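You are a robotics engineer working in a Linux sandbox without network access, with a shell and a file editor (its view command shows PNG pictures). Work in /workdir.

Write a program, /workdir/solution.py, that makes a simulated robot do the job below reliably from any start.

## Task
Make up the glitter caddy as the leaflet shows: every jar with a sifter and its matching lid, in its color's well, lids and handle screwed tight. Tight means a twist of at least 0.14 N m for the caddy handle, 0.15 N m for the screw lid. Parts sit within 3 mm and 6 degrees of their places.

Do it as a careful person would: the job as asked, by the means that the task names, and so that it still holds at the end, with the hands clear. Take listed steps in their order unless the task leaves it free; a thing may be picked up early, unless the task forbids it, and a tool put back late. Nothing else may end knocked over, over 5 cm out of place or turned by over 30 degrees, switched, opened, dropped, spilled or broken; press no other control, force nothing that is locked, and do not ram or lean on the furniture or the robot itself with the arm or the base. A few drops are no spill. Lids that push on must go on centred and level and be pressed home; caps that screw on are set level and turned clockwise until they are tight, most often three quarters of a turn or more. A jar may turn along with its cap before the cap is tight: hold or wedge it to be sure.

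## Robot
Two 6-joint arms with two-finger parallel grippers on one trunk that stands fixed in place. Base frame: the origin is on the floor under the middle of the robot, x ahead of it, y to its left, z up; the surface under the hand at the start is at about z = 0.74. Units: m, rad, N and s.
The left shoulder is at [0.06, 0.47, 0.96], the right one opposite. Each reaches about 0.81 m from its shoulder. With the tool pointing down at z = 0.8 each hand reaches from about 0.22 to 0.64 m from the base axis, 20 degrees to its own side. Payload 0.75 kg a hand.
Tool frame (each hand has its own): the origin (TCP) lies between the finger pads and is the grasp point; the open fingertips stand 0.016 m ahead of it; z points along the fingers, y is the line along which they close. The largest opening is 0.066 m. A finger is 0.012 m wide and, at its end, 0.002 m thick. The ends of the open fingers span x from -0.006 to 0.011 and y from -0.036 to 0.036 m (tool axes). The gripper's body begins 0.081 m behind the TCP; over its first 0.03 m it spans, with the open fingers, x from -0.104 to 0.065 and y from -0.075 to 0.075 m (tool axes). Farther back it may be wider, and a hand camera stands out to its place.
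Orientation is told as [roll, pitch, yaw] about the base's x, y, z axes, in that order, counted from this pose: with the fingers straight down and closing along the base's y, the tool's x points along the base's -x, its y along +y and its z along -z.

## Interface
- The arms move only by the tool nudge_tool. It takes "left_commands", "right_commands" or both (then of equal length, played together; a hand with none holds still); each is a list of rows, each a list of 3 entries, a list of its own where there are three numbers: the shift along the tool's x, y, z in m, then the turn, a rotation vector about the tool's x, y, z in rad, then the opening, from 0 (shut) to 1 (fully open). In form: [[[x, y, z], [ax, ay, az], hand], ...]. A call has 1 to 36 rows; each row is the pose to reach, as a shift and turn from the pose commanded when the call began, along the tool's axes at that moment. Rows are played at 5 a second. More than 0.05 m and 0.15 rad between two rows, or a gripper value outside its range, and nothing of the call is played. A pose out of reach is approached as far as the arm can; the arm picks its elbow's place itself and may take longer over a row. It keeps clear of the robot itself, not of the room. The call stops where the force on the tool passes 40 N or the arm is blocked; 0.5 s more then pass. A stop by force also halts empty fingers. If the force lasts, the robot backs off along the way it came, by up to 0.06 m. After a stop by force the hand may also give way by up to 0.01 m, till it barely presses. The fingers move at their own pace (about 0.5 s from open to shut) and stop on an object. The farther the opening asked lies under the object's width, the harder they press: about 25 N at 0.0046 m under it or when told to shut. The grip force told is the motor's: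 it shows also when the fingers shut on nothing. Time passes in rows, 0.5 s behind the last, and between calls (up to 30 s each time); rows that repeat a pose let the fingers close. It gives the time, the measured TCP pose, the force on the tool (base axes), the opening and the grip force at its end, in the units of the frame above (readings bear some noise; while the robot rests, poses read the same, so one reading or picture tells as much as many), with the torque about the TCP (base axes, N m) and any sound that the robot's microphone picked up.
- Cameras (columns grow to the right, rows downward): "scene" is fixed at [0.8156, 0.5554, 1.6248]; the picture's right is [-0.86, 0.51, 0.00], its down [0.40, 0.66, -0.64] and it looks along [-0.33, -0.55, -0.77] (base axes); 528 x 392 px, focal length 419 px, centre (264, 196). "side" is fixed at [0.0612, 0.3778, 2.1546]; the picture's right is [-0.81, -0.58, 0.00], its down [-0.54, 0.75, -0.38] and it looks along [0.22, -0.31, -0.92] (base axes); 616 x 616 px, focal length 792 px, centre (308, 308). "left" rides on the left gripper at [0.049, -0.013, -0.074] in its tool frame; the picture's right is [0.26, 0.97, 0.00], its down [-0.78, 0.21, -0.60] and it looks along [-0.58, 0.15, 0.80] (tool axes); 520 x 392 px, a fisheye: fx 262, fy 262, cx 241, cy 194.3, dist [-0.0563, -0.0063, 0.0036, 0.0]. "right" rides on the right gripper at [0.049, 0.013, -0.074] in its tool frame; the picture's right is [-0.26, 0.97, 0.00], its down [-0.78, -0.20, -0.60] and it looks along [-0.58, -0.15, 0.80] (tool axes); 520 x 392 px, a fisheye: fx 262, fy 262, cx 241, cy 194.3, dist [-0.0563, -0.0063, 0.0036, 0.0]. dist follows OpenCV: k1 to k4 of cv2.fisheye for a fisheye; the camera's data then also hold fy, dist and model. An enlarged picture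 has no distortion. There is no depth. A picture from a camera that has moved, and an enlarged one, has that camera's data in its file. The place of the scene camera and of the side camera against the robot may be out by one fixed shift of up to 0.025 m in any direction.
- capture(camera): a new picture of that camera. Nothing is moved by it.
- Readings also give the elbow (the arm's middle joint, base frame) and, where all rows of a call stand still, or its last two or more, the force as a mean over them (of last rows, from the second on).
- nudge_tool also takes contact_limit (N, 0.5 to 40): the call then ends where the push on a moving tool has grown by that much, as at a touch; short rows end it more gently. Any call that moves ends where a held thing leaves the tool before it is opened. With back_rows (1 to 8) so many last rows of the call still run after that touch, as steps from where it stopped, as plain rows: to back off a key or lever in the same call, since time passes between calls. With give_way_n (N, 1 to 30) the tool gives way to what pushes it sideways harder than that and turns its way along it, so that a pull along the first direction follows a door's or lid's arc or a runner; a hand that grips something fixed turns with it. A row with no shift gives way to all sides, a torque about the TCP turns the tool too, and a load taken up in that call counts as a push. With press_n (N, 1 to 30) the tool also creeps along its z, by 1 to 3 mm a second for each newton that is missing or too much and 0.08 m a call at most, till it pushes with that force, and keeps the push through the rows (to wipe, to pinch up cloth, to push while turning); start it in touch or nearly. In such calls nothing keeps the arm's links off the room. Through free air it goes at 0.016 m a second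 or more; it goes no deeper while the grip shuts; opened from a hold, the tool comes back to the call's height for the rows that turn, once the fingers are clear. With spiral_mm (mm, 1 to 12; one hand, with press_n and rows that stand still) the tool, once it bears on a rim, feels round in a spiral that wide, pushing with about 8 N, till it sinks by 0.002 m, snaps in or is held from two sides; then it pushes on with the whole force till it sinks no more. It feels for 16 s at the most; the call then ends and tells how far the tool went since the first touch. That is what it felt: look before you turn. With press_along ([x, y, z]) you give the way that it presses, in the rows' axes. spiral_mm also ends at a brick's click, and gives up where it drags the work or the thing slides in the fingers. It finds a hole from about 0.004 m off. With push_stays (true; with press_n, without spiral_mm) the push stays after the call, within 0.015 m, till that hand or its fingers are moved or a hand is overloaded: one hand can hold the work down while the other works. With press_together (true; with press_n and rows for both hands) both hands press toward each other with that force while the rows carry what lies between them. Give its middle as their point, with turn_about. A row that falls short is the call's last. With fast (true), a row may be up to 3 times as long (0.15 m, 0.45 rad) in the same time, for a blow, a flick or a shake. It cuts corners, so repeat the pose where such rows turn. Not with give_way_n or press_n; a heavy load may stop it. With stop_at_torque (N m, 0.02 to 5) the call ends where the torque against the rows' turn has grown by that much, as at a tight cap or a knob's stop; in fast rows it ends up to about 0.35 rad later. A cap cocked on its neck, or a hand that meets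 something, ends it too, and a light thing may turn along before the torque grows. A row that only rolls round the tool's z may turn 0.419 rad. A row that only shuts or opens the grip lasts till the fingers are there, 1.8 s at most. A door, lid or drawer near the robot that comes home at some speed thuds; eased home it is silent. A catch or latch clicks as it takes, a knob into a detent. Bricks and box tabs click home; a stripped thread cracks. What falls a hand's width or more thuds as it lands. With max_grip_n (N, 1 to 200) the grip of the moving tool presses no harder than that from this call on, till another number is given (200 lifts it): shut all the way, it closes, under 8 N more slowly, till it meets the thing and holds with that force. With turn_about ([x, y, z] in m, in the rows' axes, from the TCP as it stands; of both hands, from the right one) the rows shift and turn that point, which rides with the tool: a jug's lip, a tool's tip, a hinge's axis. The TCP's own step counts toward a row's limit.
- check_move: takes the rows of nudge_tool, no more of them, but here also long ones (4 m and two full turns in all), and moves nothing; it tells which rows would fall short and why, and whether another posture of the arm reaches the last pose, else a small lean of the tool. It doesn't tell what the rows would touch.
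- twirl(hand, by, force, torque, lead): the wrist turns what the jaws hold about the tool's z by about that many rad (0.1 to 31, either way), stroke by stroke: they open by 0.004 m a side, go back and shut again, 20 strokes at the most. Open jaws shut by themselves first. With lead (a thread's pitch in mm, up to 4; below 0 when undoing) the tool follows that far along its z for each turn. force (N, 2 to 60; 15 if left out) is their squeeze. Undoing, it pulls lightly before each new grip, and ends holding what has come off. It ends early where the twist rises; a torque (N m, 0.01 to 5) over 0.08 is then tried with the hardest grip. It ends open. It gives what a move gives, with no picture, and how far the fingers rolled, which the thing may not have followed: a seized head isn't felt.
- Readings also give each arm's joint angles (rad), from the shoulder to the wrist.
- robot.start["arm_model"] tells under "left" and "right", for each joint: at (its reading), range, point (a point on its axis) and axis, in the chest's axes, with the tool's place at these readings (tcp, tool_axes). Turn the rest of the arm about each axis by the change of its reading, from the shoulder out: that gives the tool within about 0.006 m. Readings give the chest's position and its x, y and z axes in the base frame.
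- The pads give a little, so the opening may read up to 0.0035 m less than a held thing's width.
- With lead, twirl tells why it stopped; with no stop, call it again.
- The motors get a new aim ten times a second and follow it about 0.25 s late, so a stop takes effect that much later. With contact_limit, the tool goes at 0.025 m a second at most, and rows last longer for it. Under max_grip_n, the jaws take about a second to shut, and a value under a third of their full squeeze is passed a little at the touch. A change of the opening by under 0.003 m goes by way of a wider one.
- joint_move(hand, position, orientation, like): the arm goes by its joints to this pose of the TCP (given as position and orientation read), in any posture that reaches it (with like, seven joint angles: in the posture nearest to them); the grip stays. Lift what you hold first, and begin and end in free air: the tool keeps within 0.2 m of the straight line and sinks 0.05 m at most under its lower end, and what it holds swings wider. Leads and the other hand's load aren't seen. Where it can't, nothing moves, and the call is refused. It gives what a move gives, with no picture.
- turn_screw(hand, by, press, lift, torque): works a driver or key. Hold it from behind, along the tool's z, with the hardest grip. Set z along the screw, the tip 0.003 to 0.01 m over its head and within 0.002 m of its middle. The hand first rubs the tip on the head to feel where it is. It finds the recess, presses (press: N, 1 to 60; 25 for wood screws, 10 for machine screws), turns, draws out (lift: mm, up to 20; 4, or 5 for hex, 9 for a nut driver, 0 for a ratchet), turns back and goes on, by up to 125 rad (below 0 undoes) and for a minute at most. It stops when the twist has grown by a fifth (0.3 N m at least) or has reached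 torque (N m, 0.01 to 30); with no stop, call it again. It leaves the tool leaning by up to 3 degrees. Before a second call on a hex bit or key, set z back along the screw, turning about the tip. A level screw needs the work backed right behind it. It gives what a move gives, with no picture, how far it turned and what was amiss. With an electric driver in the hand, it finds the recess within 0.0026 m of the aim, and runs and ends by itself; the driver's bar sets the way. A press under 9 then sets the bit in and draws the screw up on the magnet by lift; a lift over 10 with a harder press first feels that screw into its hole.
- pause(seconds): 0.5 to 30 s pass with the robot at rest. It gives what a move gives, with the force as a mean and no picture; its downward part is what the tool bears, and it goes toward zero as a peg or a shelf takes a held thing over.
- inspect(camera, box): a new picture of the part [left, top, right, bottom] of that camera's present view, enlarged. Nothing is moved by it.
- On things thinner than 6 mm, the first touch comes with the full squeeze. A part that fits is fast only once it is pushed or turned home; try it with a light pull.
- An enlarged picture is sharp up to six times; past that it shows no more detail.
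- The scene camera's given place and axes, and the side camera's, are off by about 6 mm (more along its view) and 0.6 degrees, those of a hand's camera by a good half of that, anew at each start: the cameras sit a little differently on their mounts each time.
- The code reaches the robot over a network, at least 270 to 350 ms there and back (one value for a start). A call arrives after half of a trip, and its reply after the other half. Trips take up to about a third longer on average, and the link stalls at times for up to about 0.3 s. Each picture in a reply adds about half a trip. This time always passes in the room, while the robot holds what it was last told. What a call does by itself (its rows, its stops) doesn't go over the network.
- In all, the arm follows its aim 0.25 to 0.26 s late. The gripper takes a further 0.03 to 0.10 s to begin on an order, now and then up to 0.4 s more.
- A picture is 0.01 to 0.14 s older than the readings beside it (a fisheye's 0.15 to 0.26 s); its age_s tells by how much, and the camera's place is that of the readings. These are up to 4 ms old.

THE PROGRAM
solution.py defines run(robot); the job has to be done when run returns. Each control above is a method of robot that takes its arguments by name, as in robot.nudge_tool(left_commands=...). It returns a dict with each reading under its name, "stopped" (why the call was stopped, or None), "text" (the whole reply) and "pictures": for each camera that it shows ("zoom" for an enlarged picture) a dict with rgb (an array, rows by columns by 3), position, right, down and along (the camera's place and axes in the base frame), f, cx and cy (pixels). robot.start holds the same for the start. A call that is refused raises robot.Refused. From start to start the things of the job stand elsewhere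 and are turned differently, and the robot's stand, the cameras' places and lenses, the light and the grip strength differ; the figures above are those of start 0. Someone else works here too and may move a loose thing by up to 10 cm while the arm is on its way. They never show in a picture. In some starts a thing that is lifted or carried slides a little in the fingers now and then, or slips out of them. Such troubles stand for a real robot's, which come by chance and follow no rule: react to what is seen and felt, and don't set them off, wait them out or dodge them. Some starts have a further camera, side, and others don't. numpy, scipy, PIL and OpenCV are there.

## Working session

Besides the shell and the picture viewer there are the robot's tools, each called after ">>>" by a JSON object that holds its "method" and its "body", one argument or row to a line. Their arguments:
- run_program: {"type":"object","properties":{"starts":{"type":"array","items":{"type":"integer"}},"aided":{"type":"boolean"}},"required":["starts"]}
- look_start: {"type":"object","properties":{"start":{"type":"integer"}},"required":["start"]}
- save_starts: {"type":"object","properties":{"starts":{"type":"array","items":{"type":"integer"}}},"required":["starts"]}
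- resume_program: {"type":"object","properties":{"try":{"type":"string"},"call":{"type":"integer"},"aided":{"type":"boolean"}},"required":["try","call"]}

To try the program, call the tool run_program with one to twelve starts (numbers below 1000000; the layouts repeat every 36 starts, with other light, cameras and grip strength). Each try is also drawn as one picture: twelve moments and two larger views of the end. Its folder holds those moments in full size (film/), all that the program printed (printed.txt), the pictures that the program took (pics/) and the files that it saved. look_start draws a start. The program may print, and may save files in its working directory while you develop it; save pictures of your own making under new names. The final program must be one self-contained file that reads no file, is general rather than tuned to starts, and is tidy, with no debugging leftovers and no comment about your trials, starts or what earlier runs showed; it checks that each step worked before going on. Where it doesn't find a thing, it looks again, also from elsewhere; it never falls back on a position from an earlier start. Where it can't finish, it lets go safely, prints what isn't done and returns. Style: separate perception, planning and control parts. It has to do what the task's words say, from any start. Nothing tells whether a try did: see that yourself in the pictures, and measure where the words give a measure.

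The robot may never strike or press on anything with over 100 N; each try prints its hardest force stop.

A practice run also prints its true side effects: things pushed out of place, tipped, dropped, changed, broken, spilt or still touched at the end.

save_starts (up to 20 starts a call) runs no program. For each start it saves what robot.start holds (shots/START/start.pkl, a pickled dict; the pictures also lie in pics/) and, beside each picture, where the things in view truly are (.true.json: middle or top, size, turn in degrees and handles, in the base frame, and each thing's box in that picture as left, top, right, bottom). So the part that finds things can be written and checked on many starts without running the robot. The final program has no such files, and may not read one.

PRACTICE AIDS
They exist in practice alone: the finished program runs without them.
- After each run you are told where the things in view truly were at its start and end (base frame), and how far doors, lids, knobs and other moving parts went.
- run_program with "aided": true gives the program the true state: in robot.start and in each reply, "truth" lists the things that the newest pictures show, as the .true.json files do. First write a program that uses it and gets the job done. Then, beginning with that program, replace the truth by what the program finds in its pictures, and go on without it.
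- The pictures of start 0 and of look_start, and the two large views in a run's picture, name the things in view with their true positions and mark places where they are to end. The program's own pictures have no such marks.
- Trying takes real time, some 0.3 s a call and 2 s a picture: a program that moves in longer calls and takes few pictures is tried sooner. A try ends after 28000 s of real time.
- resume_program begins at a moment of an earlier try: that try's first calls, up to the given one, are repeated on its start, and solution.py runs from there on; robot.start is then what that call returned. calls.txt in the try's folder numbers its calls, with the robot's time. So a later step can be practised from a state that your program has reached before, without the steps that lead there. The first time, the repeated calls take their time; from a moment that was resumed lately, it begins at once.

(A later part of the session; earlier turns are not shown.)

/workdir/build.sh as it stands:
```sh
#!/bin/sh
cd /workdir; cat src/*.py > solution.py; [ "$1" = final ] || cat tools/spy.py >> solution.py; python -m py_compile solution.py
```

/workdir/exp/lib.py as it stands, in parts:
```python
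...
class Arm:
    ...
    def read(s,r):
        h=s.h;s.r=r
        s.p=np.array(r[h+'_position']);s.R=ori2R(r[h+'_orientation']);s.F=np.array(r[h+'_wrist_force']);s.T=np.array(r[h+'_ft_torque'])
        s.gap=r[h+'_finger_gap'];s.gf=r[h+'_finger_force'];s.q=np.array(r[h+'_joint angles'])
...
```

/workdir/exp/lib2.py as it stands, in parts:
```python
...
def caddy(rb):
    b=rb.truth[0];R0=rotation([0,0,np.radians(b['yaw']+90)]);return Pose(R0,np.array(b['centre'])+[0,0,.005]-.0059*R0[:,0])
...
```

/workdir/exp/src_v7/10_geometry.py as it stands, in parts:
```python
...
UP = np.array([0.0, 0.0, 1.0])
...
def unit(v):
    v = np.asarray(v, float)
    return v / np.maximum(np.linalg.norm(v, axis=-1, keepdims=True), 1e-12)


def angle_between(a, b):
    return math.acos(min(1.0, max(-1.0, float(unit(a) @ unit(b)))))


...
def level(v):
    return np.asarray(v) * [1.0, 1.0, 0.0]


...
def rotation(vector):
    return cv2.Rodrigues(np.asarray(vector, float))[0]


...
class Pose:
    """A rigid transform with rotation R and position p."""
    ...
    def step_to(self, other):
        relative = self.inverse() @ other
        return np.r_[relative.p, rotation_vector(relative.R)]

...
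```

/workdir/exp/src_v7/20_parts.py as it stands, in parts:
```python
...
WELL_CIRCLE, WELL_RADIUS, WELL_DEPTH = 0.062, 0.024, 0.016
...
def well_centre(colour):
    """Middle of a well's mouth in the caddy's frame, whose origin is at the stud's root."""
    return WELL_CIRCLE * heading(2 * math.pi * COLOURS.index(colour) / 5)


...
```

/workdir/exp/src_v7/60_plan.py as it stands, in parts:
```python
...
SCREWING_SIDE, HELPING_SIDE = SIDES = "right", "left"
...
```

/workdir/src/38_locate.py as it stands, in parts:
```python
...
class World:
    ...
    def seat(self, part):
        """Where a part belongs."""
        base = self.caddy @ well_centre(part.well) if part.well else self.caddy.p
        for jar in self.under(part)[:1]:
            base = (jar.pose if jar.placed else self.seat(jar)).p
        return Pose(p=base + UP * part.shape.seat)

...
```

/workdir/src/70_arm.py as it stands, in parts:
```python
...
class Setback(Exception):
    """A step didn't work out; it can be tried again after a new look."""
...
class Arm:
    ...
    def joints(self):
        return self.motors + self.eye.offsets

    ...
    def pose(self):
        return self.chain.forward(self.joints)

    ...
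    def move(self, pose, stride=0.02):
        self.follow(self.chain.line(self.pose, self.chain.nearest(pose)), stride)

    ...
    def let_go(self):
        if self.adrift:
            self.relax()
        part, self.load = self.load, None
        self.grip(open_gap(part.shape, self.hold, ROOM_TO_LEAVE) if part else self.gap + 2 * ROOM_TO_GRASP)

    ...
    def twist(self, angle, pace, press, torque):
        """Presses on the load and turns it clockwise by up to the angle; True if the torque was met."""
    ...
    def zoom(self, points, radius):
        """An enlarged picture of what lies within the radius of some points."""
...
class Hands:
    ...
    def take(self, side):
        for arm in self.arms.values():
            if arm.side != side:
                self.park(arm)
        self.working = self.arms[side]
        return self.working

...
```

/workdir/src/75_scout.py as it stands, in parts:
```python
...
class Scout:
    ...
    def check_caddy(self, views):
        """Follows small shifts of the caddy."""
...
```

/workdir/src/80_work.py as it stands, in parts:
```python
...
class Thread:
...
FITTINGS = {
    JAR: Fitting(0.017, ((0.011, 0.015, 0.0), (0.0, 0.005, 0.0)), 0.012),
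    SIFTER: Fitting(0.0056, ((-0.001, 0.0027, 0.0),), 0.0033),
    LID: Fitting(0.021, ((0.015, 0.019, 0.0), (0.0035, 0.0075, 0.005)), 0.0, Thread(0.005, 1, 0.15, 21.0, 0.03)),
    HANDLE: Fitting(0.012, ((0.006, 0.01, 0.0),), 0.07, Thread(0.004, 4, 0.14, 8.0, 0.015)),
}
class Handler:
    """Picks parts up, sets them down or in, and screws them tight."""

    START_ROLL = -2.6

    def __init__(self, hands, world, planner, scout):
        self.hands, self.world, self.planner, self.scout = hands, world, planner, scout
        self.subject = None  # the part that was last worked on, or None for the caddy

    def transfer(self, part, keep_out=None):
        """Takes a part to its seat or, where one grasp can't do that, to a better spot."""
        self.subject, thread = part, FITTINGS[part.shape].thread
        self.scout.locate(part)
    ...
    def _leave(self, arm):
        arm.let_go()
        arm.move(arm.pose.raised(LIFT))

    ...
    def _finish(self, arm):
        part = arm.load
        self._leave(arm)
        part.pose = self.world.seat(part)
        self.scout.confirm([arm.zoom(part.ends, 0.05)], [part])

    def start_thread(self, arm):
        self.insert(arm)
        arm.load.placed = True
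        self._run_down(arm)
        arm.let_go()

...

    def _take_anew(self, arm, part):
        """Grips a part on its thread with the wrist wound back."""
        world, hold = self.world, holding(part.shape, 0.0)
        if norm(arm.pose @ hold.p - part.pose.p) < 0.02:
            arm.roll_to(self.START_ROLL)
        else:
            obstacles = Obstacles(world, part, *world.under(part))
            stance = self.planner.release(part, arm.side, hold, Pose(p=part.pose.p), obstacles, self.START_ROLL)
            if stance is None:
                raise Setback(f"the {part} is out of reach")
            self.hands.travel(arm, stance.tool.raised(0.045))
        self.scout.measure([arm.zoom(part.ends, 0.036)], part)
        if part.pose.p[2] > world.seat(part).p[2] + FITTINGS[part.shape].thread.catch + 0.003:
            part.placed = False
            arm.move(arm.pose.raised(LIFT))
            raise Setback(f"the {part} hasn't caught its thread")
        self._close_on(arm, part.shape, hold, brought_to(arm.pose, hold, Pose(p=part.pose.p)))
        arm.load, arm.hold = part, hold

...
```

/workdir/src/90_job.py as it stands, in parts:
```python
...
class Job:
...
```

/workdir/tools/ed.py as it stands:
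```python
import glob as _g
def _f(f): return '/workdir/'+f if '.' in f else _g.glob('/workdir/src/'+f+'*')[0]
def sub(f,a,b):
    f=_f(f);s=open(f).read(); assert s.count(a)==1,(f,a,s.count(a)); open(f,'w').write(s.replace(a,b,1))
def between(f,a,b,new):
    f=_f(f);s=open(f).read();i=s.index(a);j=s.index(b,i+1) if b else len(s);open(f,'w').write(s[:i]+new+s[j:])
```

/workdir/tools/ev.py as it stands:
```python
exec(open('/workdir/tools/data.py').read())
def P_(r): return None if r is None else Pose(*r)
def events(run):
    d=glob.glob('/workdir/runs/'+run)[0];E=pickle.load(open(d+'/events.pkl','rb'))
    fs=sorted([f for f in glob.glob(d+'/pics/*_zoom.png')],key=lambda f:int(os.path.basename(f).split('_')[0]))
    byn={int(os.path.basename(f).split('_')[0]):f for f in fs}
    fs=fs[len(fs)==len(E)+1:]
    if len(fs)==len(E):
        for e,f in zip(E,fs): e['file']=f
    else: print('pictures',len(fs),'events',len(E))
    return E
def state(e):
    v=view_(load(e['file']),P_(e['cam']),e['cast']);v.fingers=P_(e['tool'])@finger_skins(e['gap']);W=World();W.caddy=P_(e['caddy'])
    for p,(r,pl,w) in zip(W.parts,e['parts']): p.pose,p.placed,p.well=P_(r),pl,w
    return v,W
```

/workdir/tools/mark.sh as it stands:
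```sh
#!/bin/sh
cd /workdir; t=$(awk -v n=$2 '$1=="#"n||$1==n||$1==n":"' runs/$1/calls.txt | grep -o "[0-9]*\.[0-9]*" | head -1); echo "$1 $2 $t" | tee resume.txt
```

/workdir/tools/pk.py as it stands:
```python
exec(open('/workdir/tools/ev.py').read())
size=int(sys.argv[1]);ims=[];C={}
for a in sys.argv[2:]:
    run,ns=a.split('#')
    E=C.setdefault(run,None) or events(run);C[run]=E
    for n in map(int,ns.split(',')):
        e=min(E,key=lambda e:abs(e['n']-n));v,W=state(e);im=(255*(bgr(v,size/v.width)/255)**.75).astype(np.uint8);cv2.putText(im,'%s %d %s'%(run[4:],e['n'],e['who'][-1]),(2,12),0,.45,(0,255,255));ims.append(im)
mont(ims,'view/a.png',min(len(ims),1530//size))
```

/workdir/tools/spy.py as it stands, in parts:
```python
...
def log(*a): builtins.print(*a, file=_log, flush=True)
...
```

```bash
cd /workdir && cat > hook.py <<'EOF'
Job.TRIES = 1
Job.wind_up = lambda s: None
def _t(self, part):
    arm = self.hands.take(SCREWING_SIDE); W = self.world
    for tilt, press, T in ((0.0, 5, .12), (.2, 5, .2), (.25, 5, .2), (.3, 5, .2), (.25, 10, .2), (.3, 10, .2)):
        self._take_anew(arm, part)
        arm.twist(0.5, 0.145, 4.0, 0.12)
        pivot = W.caddy @ well_centre(part.well) - UP * WELL_DEPTH / 2
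        y = level(arm.pose.R[:, 1]); y *= np.sign(y @ (pivot - W.caddy.p))
        turn = lambda a: Pose(p=pivot + UP * 0.02 * min(abs(a), .18) * np.sign(a)) @ Pose(rotation(a * np.cross(UP, y))) @ Pose(p=-pivot)
        arm.move(turn(tilt) @ arm.pose, .005)
        r = _spy.pause(seconds=.5); P = arm.pose
        log('TEST', tilt, press, T, 'tilt %.1f' % np.degrees(angle_between(-P.z, UP)), 'M', np.round(P.R.T @ r['right_ft_torque'] * 100), 'F', r['right_wrist_force'])
        met = arm.twist(0.38, .03, press, T)
        r = _spy.pause(seconds=.5)
        log('TEST   met', met, 'moved', P.step_to(arm.pose) * np.repeat([1e3, 57.3], 3), 'M', np.round(P.R.T @ r['right_ft_torque'] * 100), 'F', r['right_wrist_force'])
        arm.zoom(part.ends, .07)
        arm.move(turn(-tilt) @ arm.pose, .005)
        self._leave(arm)
        part.pose = W.seat(part)
        self.scout.check_caddy([arm.zoom(part.ends, .06)])
    raise KeyError('end')
Handler.tighten = _t
EOF
./build.sh && tools/mark.sh 050_start762 742
```

```text
050_start762 742 1561.2
```

>>> {"method": "resume_program", "body": {
  "try": "050_start762",
  "call": 742
}}

```text
start 762: the program ran to its end; ended at 1755 s after 110 calls; force stops 0; side effects: none; picture: runs/054_start762/film.png
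truly, at the start (base frame, m): caddy base middle [0.516, -0.038, 0.765], turned 87.0 degrees; sifter middle [0.385, 0.288, 0.756], turned -166.0 degrees; sealed glitter jar middle [0.536, 0.331, 0.776], turned -111.0 degrees; sifter middle [0.319, 0.279, 0.749], turned 88.0 degrees; sealed glitter jar middle [0.34, 0.15, 0.776], turned 7.0 degrees; sifter middle [0.493, -0.321, 0.756], turned 167.0 degrees; sealed glitter jar middle [0.46, 0.426, 0.768], turned -29.0 degrees; sifter middle [0.336, -0.335, 0.756], turned 16.0 degrees; sealed glitter jar middle [0.313, 0.341, 0.772], turned -165.0 degrees; sifter middle [0.496, -0.199, 0.756], turned 175.0 degrees; sealed glitter jar middle [0.569, 0.196, 0.776], turned -72.0 degrees; caddy handle middle [0.44, -0.472, 0.804], turned -120.0 degrees; screw lid middle [0.51, -0.55, 0.751], turned 13.0 degrees; screw lid middle [0.33, -0.236, 0.758], turned 156.0 degrees; screw lid middle [0.37, -0.168, 0.759], turned 170.0 degrees; screw lid middle [0.498, -0.407, 0.759], turned 108.0 degrees
truly, at the end (base frame, m): caddy base middle [0.419, -0.111, 0.765], turned 87.0 degrees; sifter middle [0.361, -0.106, 0.812], turned -142.0 degrees; sealed glitter jar middle [0.362, -0.107, 0.782], turned -86.0 degrees; sifter middle [0.408, -0.051, 0.812], turned 74.0 degrees; sealed glitter jar middle [0.403, -0.169, 0.782], turned -146.0 degrees; sifter middle [0.473, -0.15, 0.812], turned 41.0 degrees; sealed glitter jar middle [0.473, -0.149, 0.782], turned 129.0 degrees; sifter middle [0.478, -0.077, 0.812], turned 47.0 degrees; sealed glitter jar middle [0.477, -0.076, 0.782], turned 61.0 degrees; sifter middle [0.404, -0.169, 0.812], turned -172.0 degrees; sealed glitter jar middle [0.409, -0.051, 0.782], turned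 157.0 degrees; caddy handle middle [0.44, -0.471, 0.804], turned -120.0 degrees; screw lid middle [0.362, -0.107, 0.811], turned -167.0 degrees; screw lid middle [0.33, -0.235, 0.758], turned 157.0 degrees; screw lid middle [0.473, -0.149, 0.811], turned -142.0 degrees; screw lid middle [0.477, -0.076, 0.811], turned 90.0 degrees
e "solution.py", line 2206, in run
    job.assemble()
    ~~~~~~~~~~~~^^
  File "solution.py", line 2156, in assemble
    self._attempt(part, self.handler.tighten if part.placed else self.handler.transfer, part)
    ~~~~~~~~~~~~~^^^^^^^^^^^^^^^^^^^^^^^^^^^^^^^^^^^^^^^^^^^^^^^^^^^^^^^^^^^^^^^^^^^^^^^^^^^^
  File "solution.py", line 2251, in g
    r = f(*a, **k)
  File "solution.py", line 2185, in _attempt
    step(*arguments)
    ~~~~^^^^^^^^^^^^
  File "<string>", line 22, in _t
KeyError: 'end'

done 13/16, calls 851, pictures 18, cpu 2 s, setbacks 0
```

```bash
cd /workdir; grep "TEST\|caddy sup\|press\|measure" runs/054_start762/log.txt | grep -v "stop_': 0.12" | cut -c1-210
```

```text
 measure lid sup 0.84 vis 0.74 [-0.9  2.7 -0.4] ax[-0.7  0.5] 
TEST 0.0 5 0.12 tilt 0.4 M [-12. -13.   6.] F [2.9, 3.5, -0.4]
TEST   met True moved [-0.2 -0.5  0.2  0.2  0.1 10.5] M [-19. -13.   6.] F [3.0, 2.3, 2.5]
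 caddy sup 0.82 vis 0.65 step [-0.2  0.3  0.  -0.2] 
 measure lid sup 0.86 vis 0.79 [-1.2  1.6  0.3] ax[-0.8  0.6] 
TEST 0.2 5 0.2 tilt 11.3 M [-31. -11.   2.] F [4.0, 3.3, 1.5]
  #772 nudge r 14 {'press': 5, 'stop_': 0.2} t1618 [ 365.2 -122.7  823.2] q6 -1.91 F [ 0 -2  9] Tz 0.16 gap 44.5/26  
TEST   met False moved [ 2.3 -0.4  0.5  0.7  0.3 19.7] M [-40. -14.  -8.] F [0.5, -1.8, 8.4]
 caddy sup 0.83 vis 0.75 step [-0.4 -0.2  0.  -0.1] 
 measure lid sup 0.84 vis 0.77 [-1.4  2.7 -0.4] ax[-0.5  0.7] 
TEST 0.25 5 0.2 tilt 14.2 M [-30. -18.  -6.] F [4.0, 3.6, 2.4]
  #790 nudge r 14 {'press': 5, 'stop_': 0.2} t1649 [ 366.9 -126.4  823.6] q6 -2.00 F [-3 -4  8] Tz 0.14 gap 43.2/27  
TEST   met False moved [ 2.3  0.2  0.6  0.7  0.4 19.6] M [-25.   4. -13.] F [-1.4, -4.1, 7.4]
 caddy sup 0.82 vis 0.75 step [ 0.1 -0.2  0.  -0.1] 
 measure lid sup 0.84 vis 0.77 [-0.7  3.   0.1] ax[-0.7  0.2] 
TEST 0.3 5 0.2 tilt 17.4 M [-28. -16.  -2.] F [4.3, 3.1, 2.6]
  #808 nudge r 14 {'press': 5, 'stop_': 0.2} t1680 [ 368.6 -129.4  823.4] q6 -2.07 F [-2 -5  4] Tz -0.02 gap 44.5/27  
TEST   met False moved [ 2.6  0.1  0.3  0.4  0.3 20.4] M [10. 14.  2.] F [-0.8, -3.0, 3.6]
 caddy sup 0.82 vis 0.73 step [-0.1 -0.6  0.  -0.5] 
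 measure lid sup 0.83 vis 0.78 [-1.1  2.7 -0.1] ax[-0.9  0.4] 
TEST 0.25 10 0.2 tilt 14.3 M [-24. -12.  -6.] F [4.7, 5.2, 1.2]
  #826 nudge r 14 {'press': 10, 'stop_': 0.2} t1713 [ 364.2 -123.2  822.8] q6 -1.98 F [-4 -6 15] Tz 0.18 gap 43.5/27  
TEST   met False moved [ 1.6 -1.2  1.   0.7  0.  19.5] M [-44. -21.  -3.] F [-5.2, -6.9, 12.8]
 caddy sup 0.83 vis 0.74 step [-0.5 -0.5  0.  -0.5] 
 measure lid sup 0.86 vis 0.75 [-0.5  2.  -0.3] ax[-1.   0.3] 
TEST 0.3 10 0.2 tilt 17.3 M [-21.  -9.  -7.] F [3.6, 3.6, 1.7]
  #844 nudge r 14 {'press': 10, 'stop_': 0.2} t1745 [ 373.9 -128.   822.2] q6 -2.07 F [-2 -8 11] Tz 0.08 gap 44.5/27  
TEST   met False moved [ 7.1  0.7  1.4  1.   0.8 20.3] M [-12.  -3.  -4.] F [-2.3, -7.5, 11.2]
 caddy sup 0.82 vis 0.65 step [ 0.  -0.2  0.  -0.2] 
```

```bash
cd /workdir && grep -n "zoom" runs/054_start762/log.txt | head -20; python tools/pk.py 420 "054_start762#774,792,810" ; ls runs/054_start762/film
```

```text
5:  #745 zoom ['_t', '_take_anew']
18:  #756 zoom ['_attempt', '_t']
23:  #761 zoom ['_attempt', '_t']
26:  #763 zoom ['_t', '_take_anew']
39:  #774 zoom ['_attempt', '_t']
44:  #779 zoom ['_attempt', '_t']
47:  #781 zoom ['_t', '_take_anew']
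60:  #792 zoom ['_attempt', '_t']
65:  #797 zoom ['_attempt', '_t']
68:  #799 zoom ['_t', '_take_anew']
81:  #810 zoom ['_attempt', '_t']
86:  #815 zoom ['_attempt', '_t']
89:  #817 zoom ['_t', '_take_anew']
102:  #828 zoom ['_attempt', '_t']
107:  #833 zoom ['_attempt', '_t']
110:  #835 zoom ['_t', '_take_anew']
123:  #846 zoom ['_attempt', '_t']
128:  #851 zoom ['_attempt', '_t']
00_0s.png
01_51s.png
02_116s.png
03_169s.png
04_266s.png
05_412s.png
06_634s.png
07_825s.png
08_1016s.png
09_1198s.png
10_1487s.png
11_1755s.png
```

View /workdir/view/a.png

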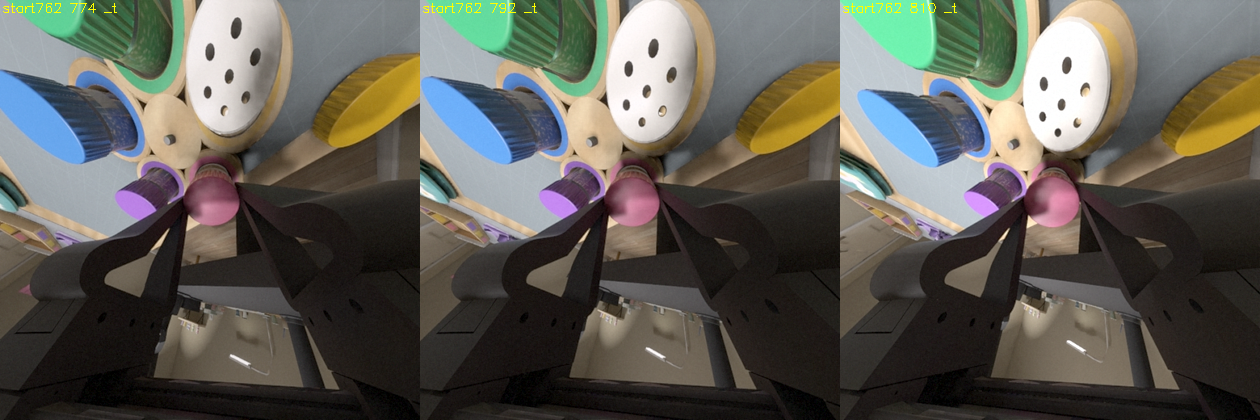

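```bash
cd /workdir && cat > hook.py <<'EOF'
Job.TRIES = 1
Job.wind_up = lambda s: None
def _t(self, part):
    arm = self.hands.take(SCREWING_SIDE); W = self.world
    for roll, tilt, press, T in [(r, t, p, .175) for r in (.5, 1.3, 2.1, 2.9) for t, p in ((0, 17), (0, 21), (.2, 16))]:
        self._take_anew(arm, part)
        arm.twist(roll, 0.145, 4.0, 0.2)
        pivot = W.caddy @ well_centre(part.well) - UP * WELL_DEPTH / 2
        out = unit(level(pivot - arm.chain.shoulder))
        if tilt:
            turn = lambda a: Pose(p=pivot + UP * 0.02 * min(abs(a), .18) * np.sign(a)) @ Pose(rotation(a * np.cross(UP, out))) @ Pose(p=-pivot)
            arm.move(turn(tilt) @ arm.pose @ Pose(rotation(UP * .1)), .005)
        P = arm.pose
        met = arm.twist(0.38, .03, press, T)
        log('TEST', roll, tilt, press, 'closing vs radial %.0f' % np.degrees(angle_between(P.R[:, 1], out)), 'met', met, 'moved', P.step_to(arm.pose) * np.repeat([1e3, 57.3], 3))
        if tilt: arm.move(turn(-tilt) @ arm.pose, .005)
        self._leave(arm)
        part.pose = W.seat(part)
        self.scout.check_caddy([arm.zoom(part.ends, .06)])
    raise KeyError('end')
Handler.tighten = _t
EOF
./build.sh && tools/mark.sh 050_start762 742
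```

```text
050_start762 742 1561.2
```

>>> {"method": "resume_program", "body": {
  "try": "050_start762",
  "call": 742
}}

```text
start 762: the program ran to its end; ended at 1898 s after 173 calls; force stops 0; side effects: none; picture: runs/055_start762/film.png
truly, at the start (base frame, m): caddy base middle [0.516, -0.038, 0.765], turned 87.0 degrees; sifter middle [0.385, 0.288, 0.756], turned -166.0 degrees; sealed glitter jar middle [0.536, 0.331, 0.776], turned -111.0 degrees; sifter middle [0.319, 0.279, 0.749], turned 88.0 degrees; sealed glitter jar middle [0.34, 0.15, 0.776], turned 7.0 degrees; sifter middle [0.493, -0.321, 0.756], turned 167.0 degrees; sealed glitter jar middle [0.46, 0.426, 0.768], turned -29.0 degrees; sifter middle [0.336, -0.335, 0.756], turned 16.0 degrees; sealed glitter jar middle [0.313, 0.341, 0.772], turned -165.0 degrees; sifter middle [0.496, -0.199, 0.756], turned 175.0 degrees; sealed glitter jar middle [0.569, 0.196, 0.776], turned -72.0 degrees; caddy handle middle [0.44, -0.472, 0.804], turned -120.0 degrees; screw lid middle [0.51, -0.55, 0.751], turned 13.0 degrees; screw lid middle [0.33, -0.236, 0.758], turned 156.0 degrees; screw lid middle [0.37, -0.168, 0.759], turned 170.0 degrees; screw lid middle [0.498, -0.407, 0.759], turned 108.0 degrees
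truly, at the end (base frame, m): caddy base middle [0.419, -0.111, 0.765], turned 87.0 degrees; sealed glitter jar middle [0.363, -0.108, 0.782], turned 31.0 degrees; sealed glitter jar middle [0.403, -0.169, 0.782], turned -146.0 degrees; sealed glitter jar middle [0.474, -0.149, 0.782], turned 129.0 degrees; sealed glitter jar middle [0.477, -0.076, 0.782], turned 61.0 degrees; sifter middle [0.404, -0.17, 0.812], turned -172.0 degrees; sealed glitter jar middle [0.408, -0.051, 0.782], turned 157.0 degrees; caddy handle middle [0.44, -0.471, 0.804], turned -120.0 degrees; screw lid middle [0.363, -0.108, 0.811], turned -51.0 degrees; screw lid middle [0.33, -0.235, 0.757], turned 157.0 degrees; screw lid middle [0.474, -0.149, 0.811], turned -142.0 degrees; screw lid middle [0.477, -0.076, 0.811], turned 90.0 degrees; screw lid middle [0.408, -0.051, 0.811], turned 107.0 degrees; glitter board middle [0.502, -0.048, 0.753], turned -90.0 degrees; purple fabric square middle [0.557, 0.714, 0.759], its own corners [[0.457, 0.724, 0.741], [0.535, 0.695, 0.741], [0.653, 0.649, 0.741], [0.582, 0.697, 0.765]], 22% lying open; leaflet middle [0.804, -0.052, 0.873], turned -89.0 degrees
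e "solution.py", line 2206, in run
    job.assemble()
    ~~~~~~~~~~~~^^
  File "solution.py", line 2156, in assemble
    self._attempt(part, self.handler.tighten if part.placed else self.handler.transfer, part)
    ~~~~~~~~~~~~~^^^^^^^^^^^^^^^^^^^^^^^^^^^^^^^^^^^^^^^^^^^^^^^^^^^^^^^^^^^^^^^^^^^^^^^^^^^^
  File "solution.py", line 2251, in g
    r = f(*a, **k)
  File "solution.py", line 2185, in _attempt
    step(*arguments)
    ~~~~^^^^^^^^^^^^
  File "<string>", line 20, in _t
KeyError: 'end'

done 13/16, calls 914, pictures 24, cpu 3 s, setbacks 0
```

```bash
cd /workdir; grep "TEST\|caddy sup\|press\|SETB" runs/055_start762/log.txt | grep -v "'press': 4.0" | sed 's/stopped in row \([0-9]*\).*/row \1/' | cut -c1-170
```

```text
  #752 nudge r 14 {'press': 17, 'stop_': 0.17} t1585 [ 368.8 -111.6  811.3] q6 -1.87 F [0 0 4] Tz -0.08 gap 43.2/23 row 11
TEST 0.5 0 17 closing vs radial 149 met True moved [ 4.8  1.4  9.2  0.3  0.6 12.8]
 caddy sup 0.83 vis 0.71 step [-0.5  0.2  0.  -0.3] 
  #765 nudge r 14 {'press': 21, 'stop_': 0.17} t1606 [ 369.2 -111.   811.6] q6 -1.89 F [ 1 -1  5] Tz -0.02 gap 43.2/26 row 11
TEST 0.5 0 21 closing vs radial 149 met True moved [ 2.  -1.5  9.4  0.7  0.4 12.1]
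 caddy sup 0.82 vis 0.72 step [ 0.1 -0.2  0.  -0. ] 
  #779 nudge r 14 {'press': 16, 'stop_': 0.17} t1631 [ 373.4 -103.1  822.7] q6 -1.66 F [-5 -5 19] Tz 0.16 gap 43.2/26  
TEST 0.5 0.2 16 closing vs radial 152 met False moved [ 2.5  0.2  0.6  0.4  0.1 19.5]
 caddy sup 0.83 vis 0.78 step [-0.1 -0.1  0.  -0.1] 
  #793 nudge r 14 {'press': 17, 'stop_': 0.17} t1656 [ 365.1 -108.9  818.9] q6 -1.32 F [0 0 4] Tz 0.00 gap 44.2/27 row 6
TEST 1.3 0 17 closing vs radial 170 met True moved [-1.2 -1.2  1.9  0.8 -0.1  3.3]
 caddy sup 0.84 vis 0.78 step [ 0.2  0.1  0.  -0.1] 
  #806 nudge r 14 {'press': 21, 'stop_': 0.17} t1678 [ 366.  -109.3  818.1] q6 -1.32 F [0 0 4] Tz -0.07 gap 43.2/27 row 6
TEST 1.3 0 21 closing vs radial 170 met True moved [ 0.1 -1.1  1.6  0.6  0.3  2.7]
 caddy sup 0.84 vis 0.78 step [-0.2 -0.6  0.  -0.1] 
  #820 nudge r 14 {'press': 16, 'stop_': 0.17} t1707 [ 372.8 -102.9  821. ] q6 -0.93 F [-6 -7 18] Tz 0.23 gap 43.2/26  
TEST 1.3 0.2 16 closing vs radial 161 met False moved [ 1.2 -0.1  1.7  0.4 -0.2 19.7]
 caddy sup 0.85 vis 0.75 step [ 0.1  0.1  0.  -0.2] 
  #834 nudge r 14 {'press': 17, 'stop_': 0.17} t1734 [ 365.8 -109.   819.6] q6 -0.36 F [0 0 4] Tz -0.02 gap 43.2/27 row 9
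TEST 2.1 0 17 closing vs radial 120 met True moved [-1.9  0.6  1.3  0.5 -0.8  7.5]
 caddy sup 0.85 vis 0.83 step [ 0.1 -0.3  0.  -0.1] 
  #848 nudge r 14 {'press': 21, 'stop_': 0.17} t1761 [ 366.7 -108.2  818.8] q6 -0.43 F [1 0 4] Tz -0.03 gap 43.2/27 row 6
TEST 2.1 0 21 closing vs radial 120 met True moved [-1.8 -0.9  2.3  0.5 -0.8  3.9]
 caddy sup 0.86 vis 0.82 step [-0.3 -0.   0.  -0.1] 
  #863 nudge r 14 {'press': 16, 'stop_': 0.17} t1792 [372.4 -99.7 824.1] q6 -0.06 F [-5 -6 19] Tz 0.17 gap 43.2/27  
TEST 2.1 0.2 16 closing vs radial 114 met False moved [-1.2  1.4 -0.2 -0.  -0.8 19.5]
 caddy sup 0.86 vis 0.82 step [-0.1 -0.1  0.  -0.1] 
  #878 nudge r 14 {'press': 17, 'stop_': 0.17} t1824 [ 366.8 -106.6  820.6] q6 0.28 F [0 1 4] Tz -0.08 gap 44.2/27 row 6
TEST 2.9 0 17 closing vs radial 78 met True moved [-3.1  0.6  0.2 -0.1 -1.1  3.1]
 caddy sup 0.87 vis 0.85 step [ 0.2  0.   0.  -0.1] 
  #892 nudge r 14 {'press': 21, 'stop_': 0.17} t1853 [ 367.4 -107.2  818.7] q6 0.40 F [-1 -1  4] Tz -0.01 gap 43.2/27 row 10
TEST 2.9 0 21 closing vs radial 78 met True moved [-3.3  1.7  2.3 -0.2 -1.4  9.2]
 caddy sup 0.86 vis 0.84 step [-0.2 -0.3  0.  -0.1] 
  #909 nudge r 14 {'press': 16, 'stop_': 0.17} t1890 [375.6 -98.6 823.3] q6 0.65 F [ 3  3 18] Tz 0.20 gap 44.2/26  
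TEST 2.9 0.2 16 closing vs radial 74 met False moved [-4.7 -0.7  0.1 -0.7 -1.3 19.9]
 caddy sup 0.86 vis 0.90 step [-0.2 -0.3  0.  -0.1] 
```

```bash
cd /workdir && cat > hook.py <<'EOF'
Job.TRIES = 1
Job.wind_up = lambda s: None
def _t(self, part):
    arm = self.hands.take(SCREWING_SIDE); W = self.world
    for q, press, T in [(q, p, T) for p, T in ((21, .19), (18, .19), (21, .21)) for q in (1.3, .8, 0, -.8, -1.5)]:
        self._take_anew(arm, part)
        arm.twist(q - arm.joints[5], 0.145, 4.0, 0.2)
        P = arm.pose
        met = arm.twist(0.38, .03, press, T)
        log('TEST', q, press, T, 'met', met, 'moved', P.step_to(arm.pose) * np.repeat([1e3, 57.3], 3))
        self._leave(arm)
        part.pose = W.seat(part)
    raise KeyError('end')
Handler.tighten = _t
EOF
./build.sh && tools/mark.sh 050_start762 742
```

```text
050_start762 742 1561.2
```

>>> {"method": "resume_program", "body": {
  "try": "050_start762",
  "call": 742
}}

```text
start 762: the program ran to its end; ended at 1911 s after 157 calls; force stops 0; side effects: none; picture: runs/056_start762/film.png
truly, at the start (base frame, m): caddy base middle [0.516, -0.038, 0.765], turned 87.0 degrees; sifter middle [0.385, 0.288, 0.756], turned -166.0 degrees; sealed glitter jar middle [0.536, 0.331, 0.776], turned -111.0 degrees; sifter middle [0.319, 0.279, 0.749], turned 88.0 degrees; sealed glitter jar middle [0.34, 0.15, 0.776], turned 7.0 degrees; sifter middle [0.493, -0.321, 0.756], turned 167.0 degrees; sealed glitter jar middle [0.46, 0.426, 0.768], turned -29.0 degrees; sifter middle [0.336, -0.335, 0.756], turned 16.0 degrees; sealed glitter jar middle [0.313, 0.341, 0.772], turned -165.0 degrees; sifter middle [0.496, -0.199, 0.756], turned 175.0 degrees; sealed glitter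 jar middle [0.569, 0.196, 0.776], turned -72.0 degrees; caddy handle middle [0.44, -0.472, 0.804], turned -120.0 degrees; screw lid middle [0.51, -0.55, 0.751], turned 13.0 degrees; screw lid middle [0.33, -0.236, 0.758], turned 156.0 degrees; screw lid middle [0.37, -0.168, 0.759], turned 170.0 degrees; screw lid middle [0.498, -0.407, 0.759], turned 108.0 degrees
truly, at the end (base frame, m): caddy base middle [0.421, -0.108, 0.765], turned 85.0 degrees; sealed glitter jar middle [0.366, -0.101, 0.782], turned -58.0 degrees; sealed glitter jar middle [0.403, -0.166, 0.782], turned -148.0 degrees; sealed glitter jar middle [0.474, -0.148, 0.782], turned 127.0 degrees; sealed glitter jar middle [0.48, -0.076, 0.782], turned 59.0 degrees; sifter middle [0.403, -0.166, 0.812], turned -174.0 degrees; sealed glitter jar middle [0.413, -0.048, 0.782], turned 154.0 degrees; caddy handle middle [0.441, -0.471, 0.804], turned -120.0 degrees; screw lid middle [0.366, -0.101, 0.811], turned -140.0 degrees; screw lid middle [0.33, -0.235, 0.757], turned 157.0 degrees; screw lid middle [0.474, -0.148, 0.811], turned -145.0 degrees; screw lid middle [0.48, -0.076, 0.811], turned 87.0 degrees; screw lid middle [0.413, -0.048, 0.811], turned 104.0 degrees; glitter board middle [0.502, -0.048, 0.753], turned -90.0 degrees; purple fabric square middle [0.557, 0.714, 0.759], its own corners [[0.457, 0.724, 0.741], [0.535, 0.695, 0.741], [0.653, 0.649, 0.741], [0.582, 0.697, 0.765]], 22% lying open; leaflet middle [0.804, -0.052, 0.873], turned -89.0 degrees
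Stopped: too many tries with the lid for the pink well. Not done: lid for the pink well, lid for the gold well, handle
done 13/16, calls 898, pictures 12, cpu 2 s, setbacks 2
```

```bash
cd /workdir; grep "TEST\|SETB" runs/056_start762/log.txt | cut -c1-170
```

```text
TEST 1.3 21 0.19 met True moved [-2.7  0.4  9.1 -0.6 -0.4 10.6]
TEST 0.8 21 0.19 met False moved [-5.9 -0.3 16.8 -0.8 -1.1 19.3]
TEST 0 21 0.19 met True moved [-4.8  0.3  2.7  0.2 -1.6  4.6]
TEST -0.8 21 0.19 met True moved [-2.4 -0.4  9.5  0.6 -0.5 15. ]
TEST -1.5 21 0.19 met False moved [-1.2 -1.3 15.1  0.9 -0.1 18.8]
TEST 1.3 18 0.19 met True moved [-3.7  0.4 11.1 -0.5 -0.4 18.9]
TEST 0.8 18 0.19 met True moved [-0.5  1.2  0.4 -0.1 -0.6  5.7]
TEST 0 18 0.19 met True moved [-2.7 -0.8  0.8  0.2 -1.1  4.7]
TEST -0.8 18 0.19 met True moved [-0.3  0.1 -0.   0.3 -0.3  2.5]
TEST -1.5 18 0.19 met True moved [-1.1 -1.8  0.3  0.9 -0.1  6.6]
TEST 1.3 21 0.21 met True moved [ 1.   1.9  9.9 -0.8 -0.3 18.4]
SETBACK #898 the lid for the pink well isn't where it was sup 0.40 vis 0.83
SETBACK #898 too many tries with the lid for the pink well sup 0.40 vis 0.83
```

```bash
cd /workdir && rm hook.py && cat > /tmp/e.py <<'EOF'
exec(open('/workdir/tools/ed.py').read())
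sub('80_','Thread(0.005, 1, 0.15, 21.0, 0.03)','Thread(0.005, 2, 0.15, 21.0, 0.03)')
sub('80_','''    START_ROLL = -2.6
''','''    START_ROLL, END_ROLL = -2.6, 2.2  # the wrist's angles in a full stroke
    FIRM_ROLL = -0.2  # here the fingers bear the most pressing before they slide
''')
between('80_','''        self._run_down(arm)
        arm.let_go()''','''    def _take_anew''','''        self._run_down(arm, self.END_ROLL)
        arm.let_go()

    @staticmethod
    def _run_down(arm, roll):
        """One light stroke up to an angle of the wrist; True if the thread came home with a rise of the torque."""
        return arm.twist(min(4.8, roll - arm.joints[5]), 0.145, 4.0, 0.12)

    def tighten(self, part):
        """Runs a lid or the handle home, stroke by stroke, and twists it tight."""
        arm, thread = self.hands.take(SCREWING_SIDE), FITTINGS[part.shape].thread
        self.subject = part
        for stroke in range(1 - thread.strokes, 7):  # counted from the one that should bring it home
            self._take_anew(arm, part)
            found = part.pose
            if not self._run_down(arm, self.END_ROLL if stroke < 0 else self.FIRM_ROLL) and stroke < 0:
                arm.let_go()
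                continue
            press, margin = min(thread.press, 8.0 + 0.38 * arm.squeeze), np.interp(stroke, [0, 5], [0.04, 0.015])
            met = arm.twist(0.38, thread.pace, press, thread.torque + margin)
            slid = part.pose.p[2] < self.world.seat(part).p[2] - 0.01  # then the fingers may be turning the jar instead
            if met and not slid:
                self._finish(arm)
                return
            self._leave(arm)
            part.pose = found
        raise Setback(f"the {part} didn't get tight")

''')
EOF
python /tmp/e.py && ./build.sh
```

```text
(no output)
```

>>> {"method": "run_program", "body": {
  "starts": [766,767,768,770,771,772]
}}

```text
start 766: the program ran to its end; ended at 1444 s after 756 calls; force stops 0; side effects: none; picture: runs/057_start766/film.png
truly, at the start (base frame, m): caddy base middle [0.486, -0.05, 0.765], turned -90.0 degrees; sifter middle [0.28, 0.372, 0.754], turned 60.0 degrees; sealed glitter jar middle [0.528, 0.281, 0.776], turned -132.0 degrees; sifter middle [0.349, 0.217, 0.756], turned -116.0 degrees; sealed glitter jar middle [0.287, 0.084, 0.776], turned -48.0 degrees; sifter middle [0.443, -0.192, 0.756], turned -72.0 degrees; sealed glitter jar middle [0.268, 0.277, 0.772], turned -171.0 degrees; sifter middle [0.3, -0.198, 0.756], turned -23.0 degrees; sealed glitter jar middle [0.431, 0.225, 0.776], turned 146.0 degrees; sifter middle [0.29, -0.042, 0.756], turned -3.0 degrees; sealed glitter jar middle [0.489, 0.126, 0.776], turned -52.0 degrees; caddy handle middle [0.402, -0.542, 0.796], turned -18.0 degrees; screw lid middle [0.486, -0.43, 0.759], turned -71.0 degrees; screw lid middle [0.342, -0.381, 0.759], turned -174.0 degrees; screw lid middle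 [0.415, -0.288, 0.759], turned 154.0 degrees; screw lid middle [0.554, -0.298, 0.759], turned 114.0 degrees
truly, at the end (base frame, m): caddy base middle [0.373, -0.067, 0.765], turned -91.0 degrees; sifter middle [0.387, -0.008, 0.812], turned -148.0 degrees; sealed glitter jar middle [0.43, -0.069, 0.782], turned -36.0 degrees; sifter middle [0.317, -0.102, 0.812], turned 19.0 degrees; sealed glitter jar middle [0.387, -0.008, 0.782], turned 88.0 degrees; sifter middle [0.385, -0.126, 0.812], turned -65.0 degrees; sealed glitter jar middle [0.318, -0.028, 0.782], turned 45.0 degrees; sifter middle [0.43, -0.069, 0.812], turned 118.0 degrees; sealed glitter jar middle [0.317, -0.101, 0.782], turned -96.0 degrees; sifter middle [0.317, -0.028, 0.812], turned -60.0 degrees; sealed glitter jar middle [0.385, -0.125, 0.782], turned -69.0 degrees; caddy handle middle [0.367, -0.067, 0.826], turned -162.0 degrees; screw lid middle [0.43, -0.069, 0.811], turned 169.0 degrees; screw lid middle [0.387, -0.008, 0.811], turned 45.0 degrees; screw lid middle [0.318, -0.028, 0.811], turned -136.0 degrees; screw lid middle [0.317, -0.101, 0.811], turned -10.0 degrees
done 16/16, calls 756, pictures 175, cpu 69 s, setbacks 2

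start 767: the program ran to its end; ended at 1615 s after 812 calls; force stops 0; side effects: none; picture: runs/057_start767/film.png
truly, at the start (base frame, m): caddy base middle [0.536, -0.05, 0.765], turned -90.0 degrees; sifter middle [0.372, 0.388, 0.753], turned 110.0 degrees; sealed glitter jar middle [0.617, 0.28, 0.776], turned 27.0 degrees; sifter middle [0.569, 0.175, 0.756], turned 50.0 degrees; sealed glitter jar middle [0.467, 0.119, 0.776], turned -135.0 degrees; sifter middle [0.34, -0.117, 0.756], turned -166.0 degrees; sealed glitter jar middle [0.367, 0.234, 0.776], turned 156.0 degrees; sifter middle [0.327, 0.085, 0.753], turned -122.0 degrees; sealed glitter jar middle [0.562, 0.379, 0.776], turned 89.0 degrees; sifter middle [0.391, -0.412, 0.756], turned -13.0 degrees; sealed glitter jar middle [0.607, 0.101, 0.776], turned 103.0 degrees; caddy handle middle [0.611, -0.195, 0.804], turned 7.0 degrees; screw lid middle [0.368, -0.219, 0.759], turned -156.0 degrees; screw lid middle [0.629, -0.474, 0.759], turned 62.0 degrees; screw lid middle [0.501, -0.247, 0.759], turned -114.0 degrees; screw lid middle [0.319, -0.319, 0.756], turned 0.0 degrees
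truly, at the end (base frame, m): caddy base middle [0.423, -0.107, 0.765], turned -93.0 degrees; sifter middle [0.368, -0.067, 0.812], turned 139.0 degrees; sealed glitter jar middle [0.48, -0.108, 0.782], turned -146.0 degrees; sifter middle [0.365, -0.14, 0.812], turned 138.0 degrees; sealed glitter jar middle [0.439, -0.047, 0.782], turned -156.0 degrees; sifter middle [0.479, -0.109, 0.812], turned 49.0 degrees; sealed glitter jar middle [0.368, -0.067, 0.782], turned -70.0 degrees; sifter middle [0.439, -0.048, 0.812], turned -161.0 degrees; sealed glitter jar middle [0.365, -0.139, 0.782], turned 59.0 degrees; sifter middle [0.433, -0.165, 0.812], turned -132.0 degrees; sealed glitter jar middle [0.434, -0.165, 0.782], turned -75.0 degrees; caddy handle middle [0.417, -0.107, 0.826], turned 84.0 degrees; screw lid middle [0.48, -0.108, 0.811], turned -93.0 degrees; screw lid middle [0.439, -0.047, 0.811], turned -117.0 degrees; screw lid middle [0.368, -0.067, 0.811], turned 115.0 degrees; screw lid middle [0.365, -0.139, 0.811], turned 161.0 degrees
done 16/16, calls 812, pictures 165, cpu 54 s, setbacks 1

start 768: the program ran to its end; ended at 1489 s after 752 calls; force stops 0; side effects: none; picture: runs/057_start768/film.png
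truly, at the start (base frame, m): caddy base middle [0.486, 0.0, 0.765], turned -90.0 degrees; sifter middle [0.467, 0.396, 0.756], turned -108.0 degrees; sealed glitter jar middle [0.632, 0.251, 0.772], turned -175.0 degrees; sifter middle [0.475, 0.279, 0.756], turned -129.0 degrees; sealed glitter jar middle [0.399, 0.335, 0.776], turned -168.0 degrees; sifter middle [0.29, -0.094, 0.756], turned 180.0 degrees; sealed glitter jar middle [0.272, 0.169, 0.773], turned 93.0 degrees; sifter middle [0.276, -0.295, 0.753], turned 73.0 degrees; sealed glitter jar middle [0.291, 0.296, 0.776], turned -21.0 degrees; sifter middle [0.517, -0.463, 0.748], turned -146.0 degrees; sealed glitter jar middle [0.403, 0.17, 0.776], turned 39.0 degrees; caddy handle middle [0.483, -0.256, 0.804], turned -107.0 degrees; screw lid middle [0.623, -0.278, 0.757], turned -103.0 degrees; screw lid middle [0.591, -0.45, 0.755], turned 30.0 degrees; screw lid middle [0.353, -0.198, 0.759], turned -57.0 degrees; screw lid middle [0.58, -0.16, 0.759], turned 30.0 degrees
truly, at the end (base frame, m): caddy base middle [0.388, -0.078, 0.765], turned -91.0 degrees; sifter middle [0.334, -0.04, 0.812], turned -149.0 degrees; sealed glitter jar middle [0.444, -0.078, 0.782], turned -105.0 degrees; sifter middle [0.401, -0.018, 0.812], turned -20.0 degrees; sealed glitter jar middle [0.401, -0.018, 0.782], turned -71.0 degrees; sifter middle [0.444, -0.077, 0.812], turned -51.0 degrees; sealed glitter jar middle [0.334, -0.04, 0.782], turned 124.0 degrees; sifter middle [0.331, -0.111, 0.812], turned -149.0 degrees; sealed glitter jar middle [0.332, -0.112, 0.782], turned -136.0 degrees; sifter middle [0.4, -0.136, 0.812], turned 75.0 degrees; sealed glitter jar middle [0.401, -0.135, 0.782],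 turned 107.0 degrees; caddy handle middle [0.382, -0.078, 0.826], turned 67.0 degrees; screw lid middle [0.444, -0.078, 0.811], turned -166.0 degrees; screw lid middle [0.401, -0.018, 0.811], turned -45.0 degrees; screw lid middle [0.334, -0.04, 0.811], turned 149.0 degrees; screw lid middle [0.332, -0.112, 0.811], turned -138.0 degrees
done 16/16, calls 752, pictures 152, cpu 46 s, setbacks 1

start 770: the program ran to its end; ended at 1564 s after 812 calls; force stops 0; side effects: none; picture: runs/057_start770/film.png
truly, at the start (base frame, m): caddy base middle [0.469, -0.003, 0.765], turned -174.0 degrees; sifter middle [0.358, 0.14, 0.756], turned 83.0 degrees; sealed glitter jar middle [0.368, 0.411, 0.776], turned 85.0 degrees; sifter middle [0.37, 0.34, 0.756], turned 176.0 degrees; sealed glitter jar middle [0.352, 0.26, 0.776], turned -137.0 degrees; sifter middle [0.462, 0.177, 0.756], turned 58.0 degrees; sealed glitter jar middle [0.569, 0.378, 0.776], turned 30.0 degrees; sifter middle [0.524, -0.186, 0.756], turned 30.0 degrees; sealed glitter jar middle [0.489, 0.424, 0.776], turned -32.0 degrees; sifter middle [0.589, -0.471, 0.748], turned 9.0 degrees; sealed glitter jar middle [0.566, 0.248, 0.776], turned 91.0 degrees; caddy handle middle [0.404, -0.337, 0.804], turned 68.0 degrees; screw lid middle [0.405, -0.252, 0.759], turned -160.0 degrees; screw lid middle [0.55, -0.263, 0.759], turned -180.0 degrees; screw lid middle [0.627, -0.234, 0.759], turned 89.0 degrees; screw lid middle [0.341, -0.158, 0.759], turned -172.0 degrees
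truly, at the end (base frame, m): caddy base middle [0.418, -0.119, 0.765], turned -178.0 degrees; sifter middle [0.453, -0.061, 0.812], turned -95.0 degrees; sealed glitter jar middle [0.421, -0.175, 0.782], turned 171.0 degrees; sifter middle [0.38, -0.064, 0.812], turned -165.0 degrees; sealed glitter jar middle [0.478, -0.129, 0.782], turned -24.0 degrees; sifter middle [0.361, -0.134, 0.812], turned 163.0 degrees; sealed glitter jar middle [0.453, -0.061, 0.782], turned -162.0 degrees; sifter middle [0.478, -0.129, 0.812], turned -173.0 degrees; sealed glitter jar middle [0.38, -0.064, 0.782], turned 110.0 degrees; sifter middle [0.421, -0.175, 0.812], turned -158.0 degrees; sealed glitter jar middle [0.36, -0.134, 0.782], turned -163.0 degrees; caddy handle middle [0.418, -0.113, 0.826], turned -101.0 degrees; screw lid middle [0.421, -0.175, 0.811], turned 118.0 degrees; screw lid middle [0.478, -0.129, 0.811], turned 17.0 degrees; screw lid middle [0.453, -0.061, 0.811], turned -83.0 degrees; screw lid middle [0.38, -0.064, 0.811], turned -42.0 degrees
done 16/16, calls 812, pictures 159, cpu 57 s, setbacks 1

start 771: the program ran to its end; ended at 1441 s after 709 calls; force stops 0; side effects: none; picture: runs/057_start771/film.png
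truly, at the start (base frame, m): caddy base middle [0.536, -0.05, 0.765], turned -90.0 degrees; sifter middle [0.442, 0.279, 0.756], turned 89.0 degrees; sealed glitter jar middle [0.313, 0.124, 0.772], turned -91.0 degrees; sifter middle [0.325, -0.122, 0.752], turned -142.0 degrees; sealed glitter jar middle [0.315, 0.208, 0.772], turned -160.0 degrees; sifter middle [0.366, 0.028, 0.756], turned -162.0 degrees; sealed glitter jar middle [0.471, 0.357, 0.776], turned 87.0 degrees; sifter middle [0.396, -0.329, 0.756], turned -55.0 degrees; sealed glitter jar middle [0.526, 0.125, 0.776], turned 127.0 degrees; sifter middle [0.323, -0.265, 0.752], turned 82.0 degrees; sealed glitter jar middle [0.615, 0.315, 0.776], turned 167.0 degrees; caddy handle middle [0.337, -0.403, 0.804], turned 86.0 degrees; screw lid middle [0.48, -0.404, 0.759], turned 117.0 degrees; screw lid middle [0.43, -0.485, 0.758], turned -86.0 degrees; screw lid middle [0.594, -0.348, 0.759], turned 1.0 degrees; screw lid middle [0.505, -0.244, 0.759], turned -5.0 degrees
truly, at the end (base frame, m): caddy base middle [0.426, -0.12, 0.765], turned -91.0 degrees; sifter middle [0.371, -0.082, 0.812], turned -27.0 degrees; sealed glitter jar middle [0.483, -0.12, 0.782], turned 8.0 degrees; sifter middle [0.439, -0.177, 0.812], turned 163.0 degrees; sealed glitter jar middle [0.441, -0.06, 0.782], turned 105.0 degrees; sifter middle [0.441, -0.061, 0.812], turned -51.0 degrees; sealed glitter jar middle [0.37, -0.082, 0.782], turned -46.0 degrees; sifter middle [0.483, -0.12, 0.812], turned 106.0 degrees; sealed glitter jar middle [0.371, -0.154, 0.782], turned 60.0 degrees; sifter middle [0.371, -0.155, 0.812], turned 40.0 degrees; sealed glitter jar middle [0.44, -0.178, 0.782], turned 102.0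 degrees; caddy handle middle [0.42, -0.12, 0.826], turned -85.0 degrees; screw lid middle [0.483, -0.12, 0.811], turned -29.0 degrees; screw lid middle [0.441, -0.06, 0.811], turned 150.0 degrees; screw lid middle [0.37, -0.082, 0.811], turned -66.0 degrees; screw lid middle [0.371, -0.154, 0.811], turned 41.0 degrees
done 16/16, calls 709, pictures 149, cpu 101 s, setbacks 2

start 772: the program ran to its end; ended at 1721 s after 879 calls; force stops 0; side effects: none; picture: runs/057_start772/film.png
truly, at the start (base frame, m): caddy base middle [0.546, -0.064, 0.765], turned 2.0 degrees; sifter middle [0.446, 0.147, 0.756], turned -104.0 degrees; sealed glitter jar middle [0.312, 0.205, 0.772], turned 21.0 degrees; sifter middle [0.614, 0.234, 0.756], turned -125.0 degrees; sealed glitter jar middle [0.341, 0.378, 0.776], turned 42.0 degrees; sifter middle [0.448, -0.304, 0.756], turned 94.0 degrees; sealed glitter jar middle [0.598, 0.317, 0.776], turned 167.0 degrees; sifter middle [0.36, -0.18, 0.756], turned -80.0 degrees; sealed glitter jar middle [0.519, 0.204, 0.776], turned -34.0 degrees; sifter middle [0.318, -0.251, 0.749], turned -101.0 degrees; sealed glitter jar middle [0.312, -0.007, 0.772], turned -20.0 degrees; caddy handle middle [0.444, -0.36, 0.804], turned -50.0 degrees; screw lid middle [0.547, -0.318, 0.759], turned 80.0 degrees; screw lid middle [0.508, -0.384, 0.759], turned -10.0 degrees; screw lid middle [0.391, -0.029, 0.759], turned 29.0 degrees; screw lid middle [0.319, -0.324, 0.756], turned -165.0 degrees
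truly, at the end (base frame, m): caddy base middle [0.419, -0.117, 0.765], turned -1.0 degrees; sifter middle [0.361, -0.101, 0.812], turned -123.0 degrees; sealed glitter jar middle [0.421, -0.061, 0.782], turned -72.0 degrees; sifter middle [0.42, -0.061, 0.812], turned -37.0 degrees; sealed glitter jar middle [0.361, -0.102, 0.782], turned -143.0 degrees; sifter middle [0.454, -0.173, 0.812], turned -116.0 degrees; sealed glitter jar middle [0.383, -0.171, 0.782], turned 9.0 degrees; sifter middle [0.383, -0.171, 0.812], turned 150.0 degrees; sealed glitter jar middle [0.455, -0.173, 0.782], turned 58.0 degrees; sifter middle [0.479, -0.103, 0.812], turned 121.0 degrees; sealed glitter jar middle [0.479, -0.104, 0.782], turned 97.0 degrees; caddy handle middle [0.419, -0.123, 0.826], turned 140.0 degrees; screw lid middle [0.421, -0.061, 0.811], turned -56.0 degrees; screw lid middle [0.361, -0.102, 0.811], turned 143.0 degrees; screw lid middle [0.383, -0.171, 0.811], turned 100.0 degrees; screw lid middle [0.455, -0.173, 0.811], turned 8.0 degrees
done 16/16, calls 879, pictures 211, cpu 136 s, setbacks 1
```

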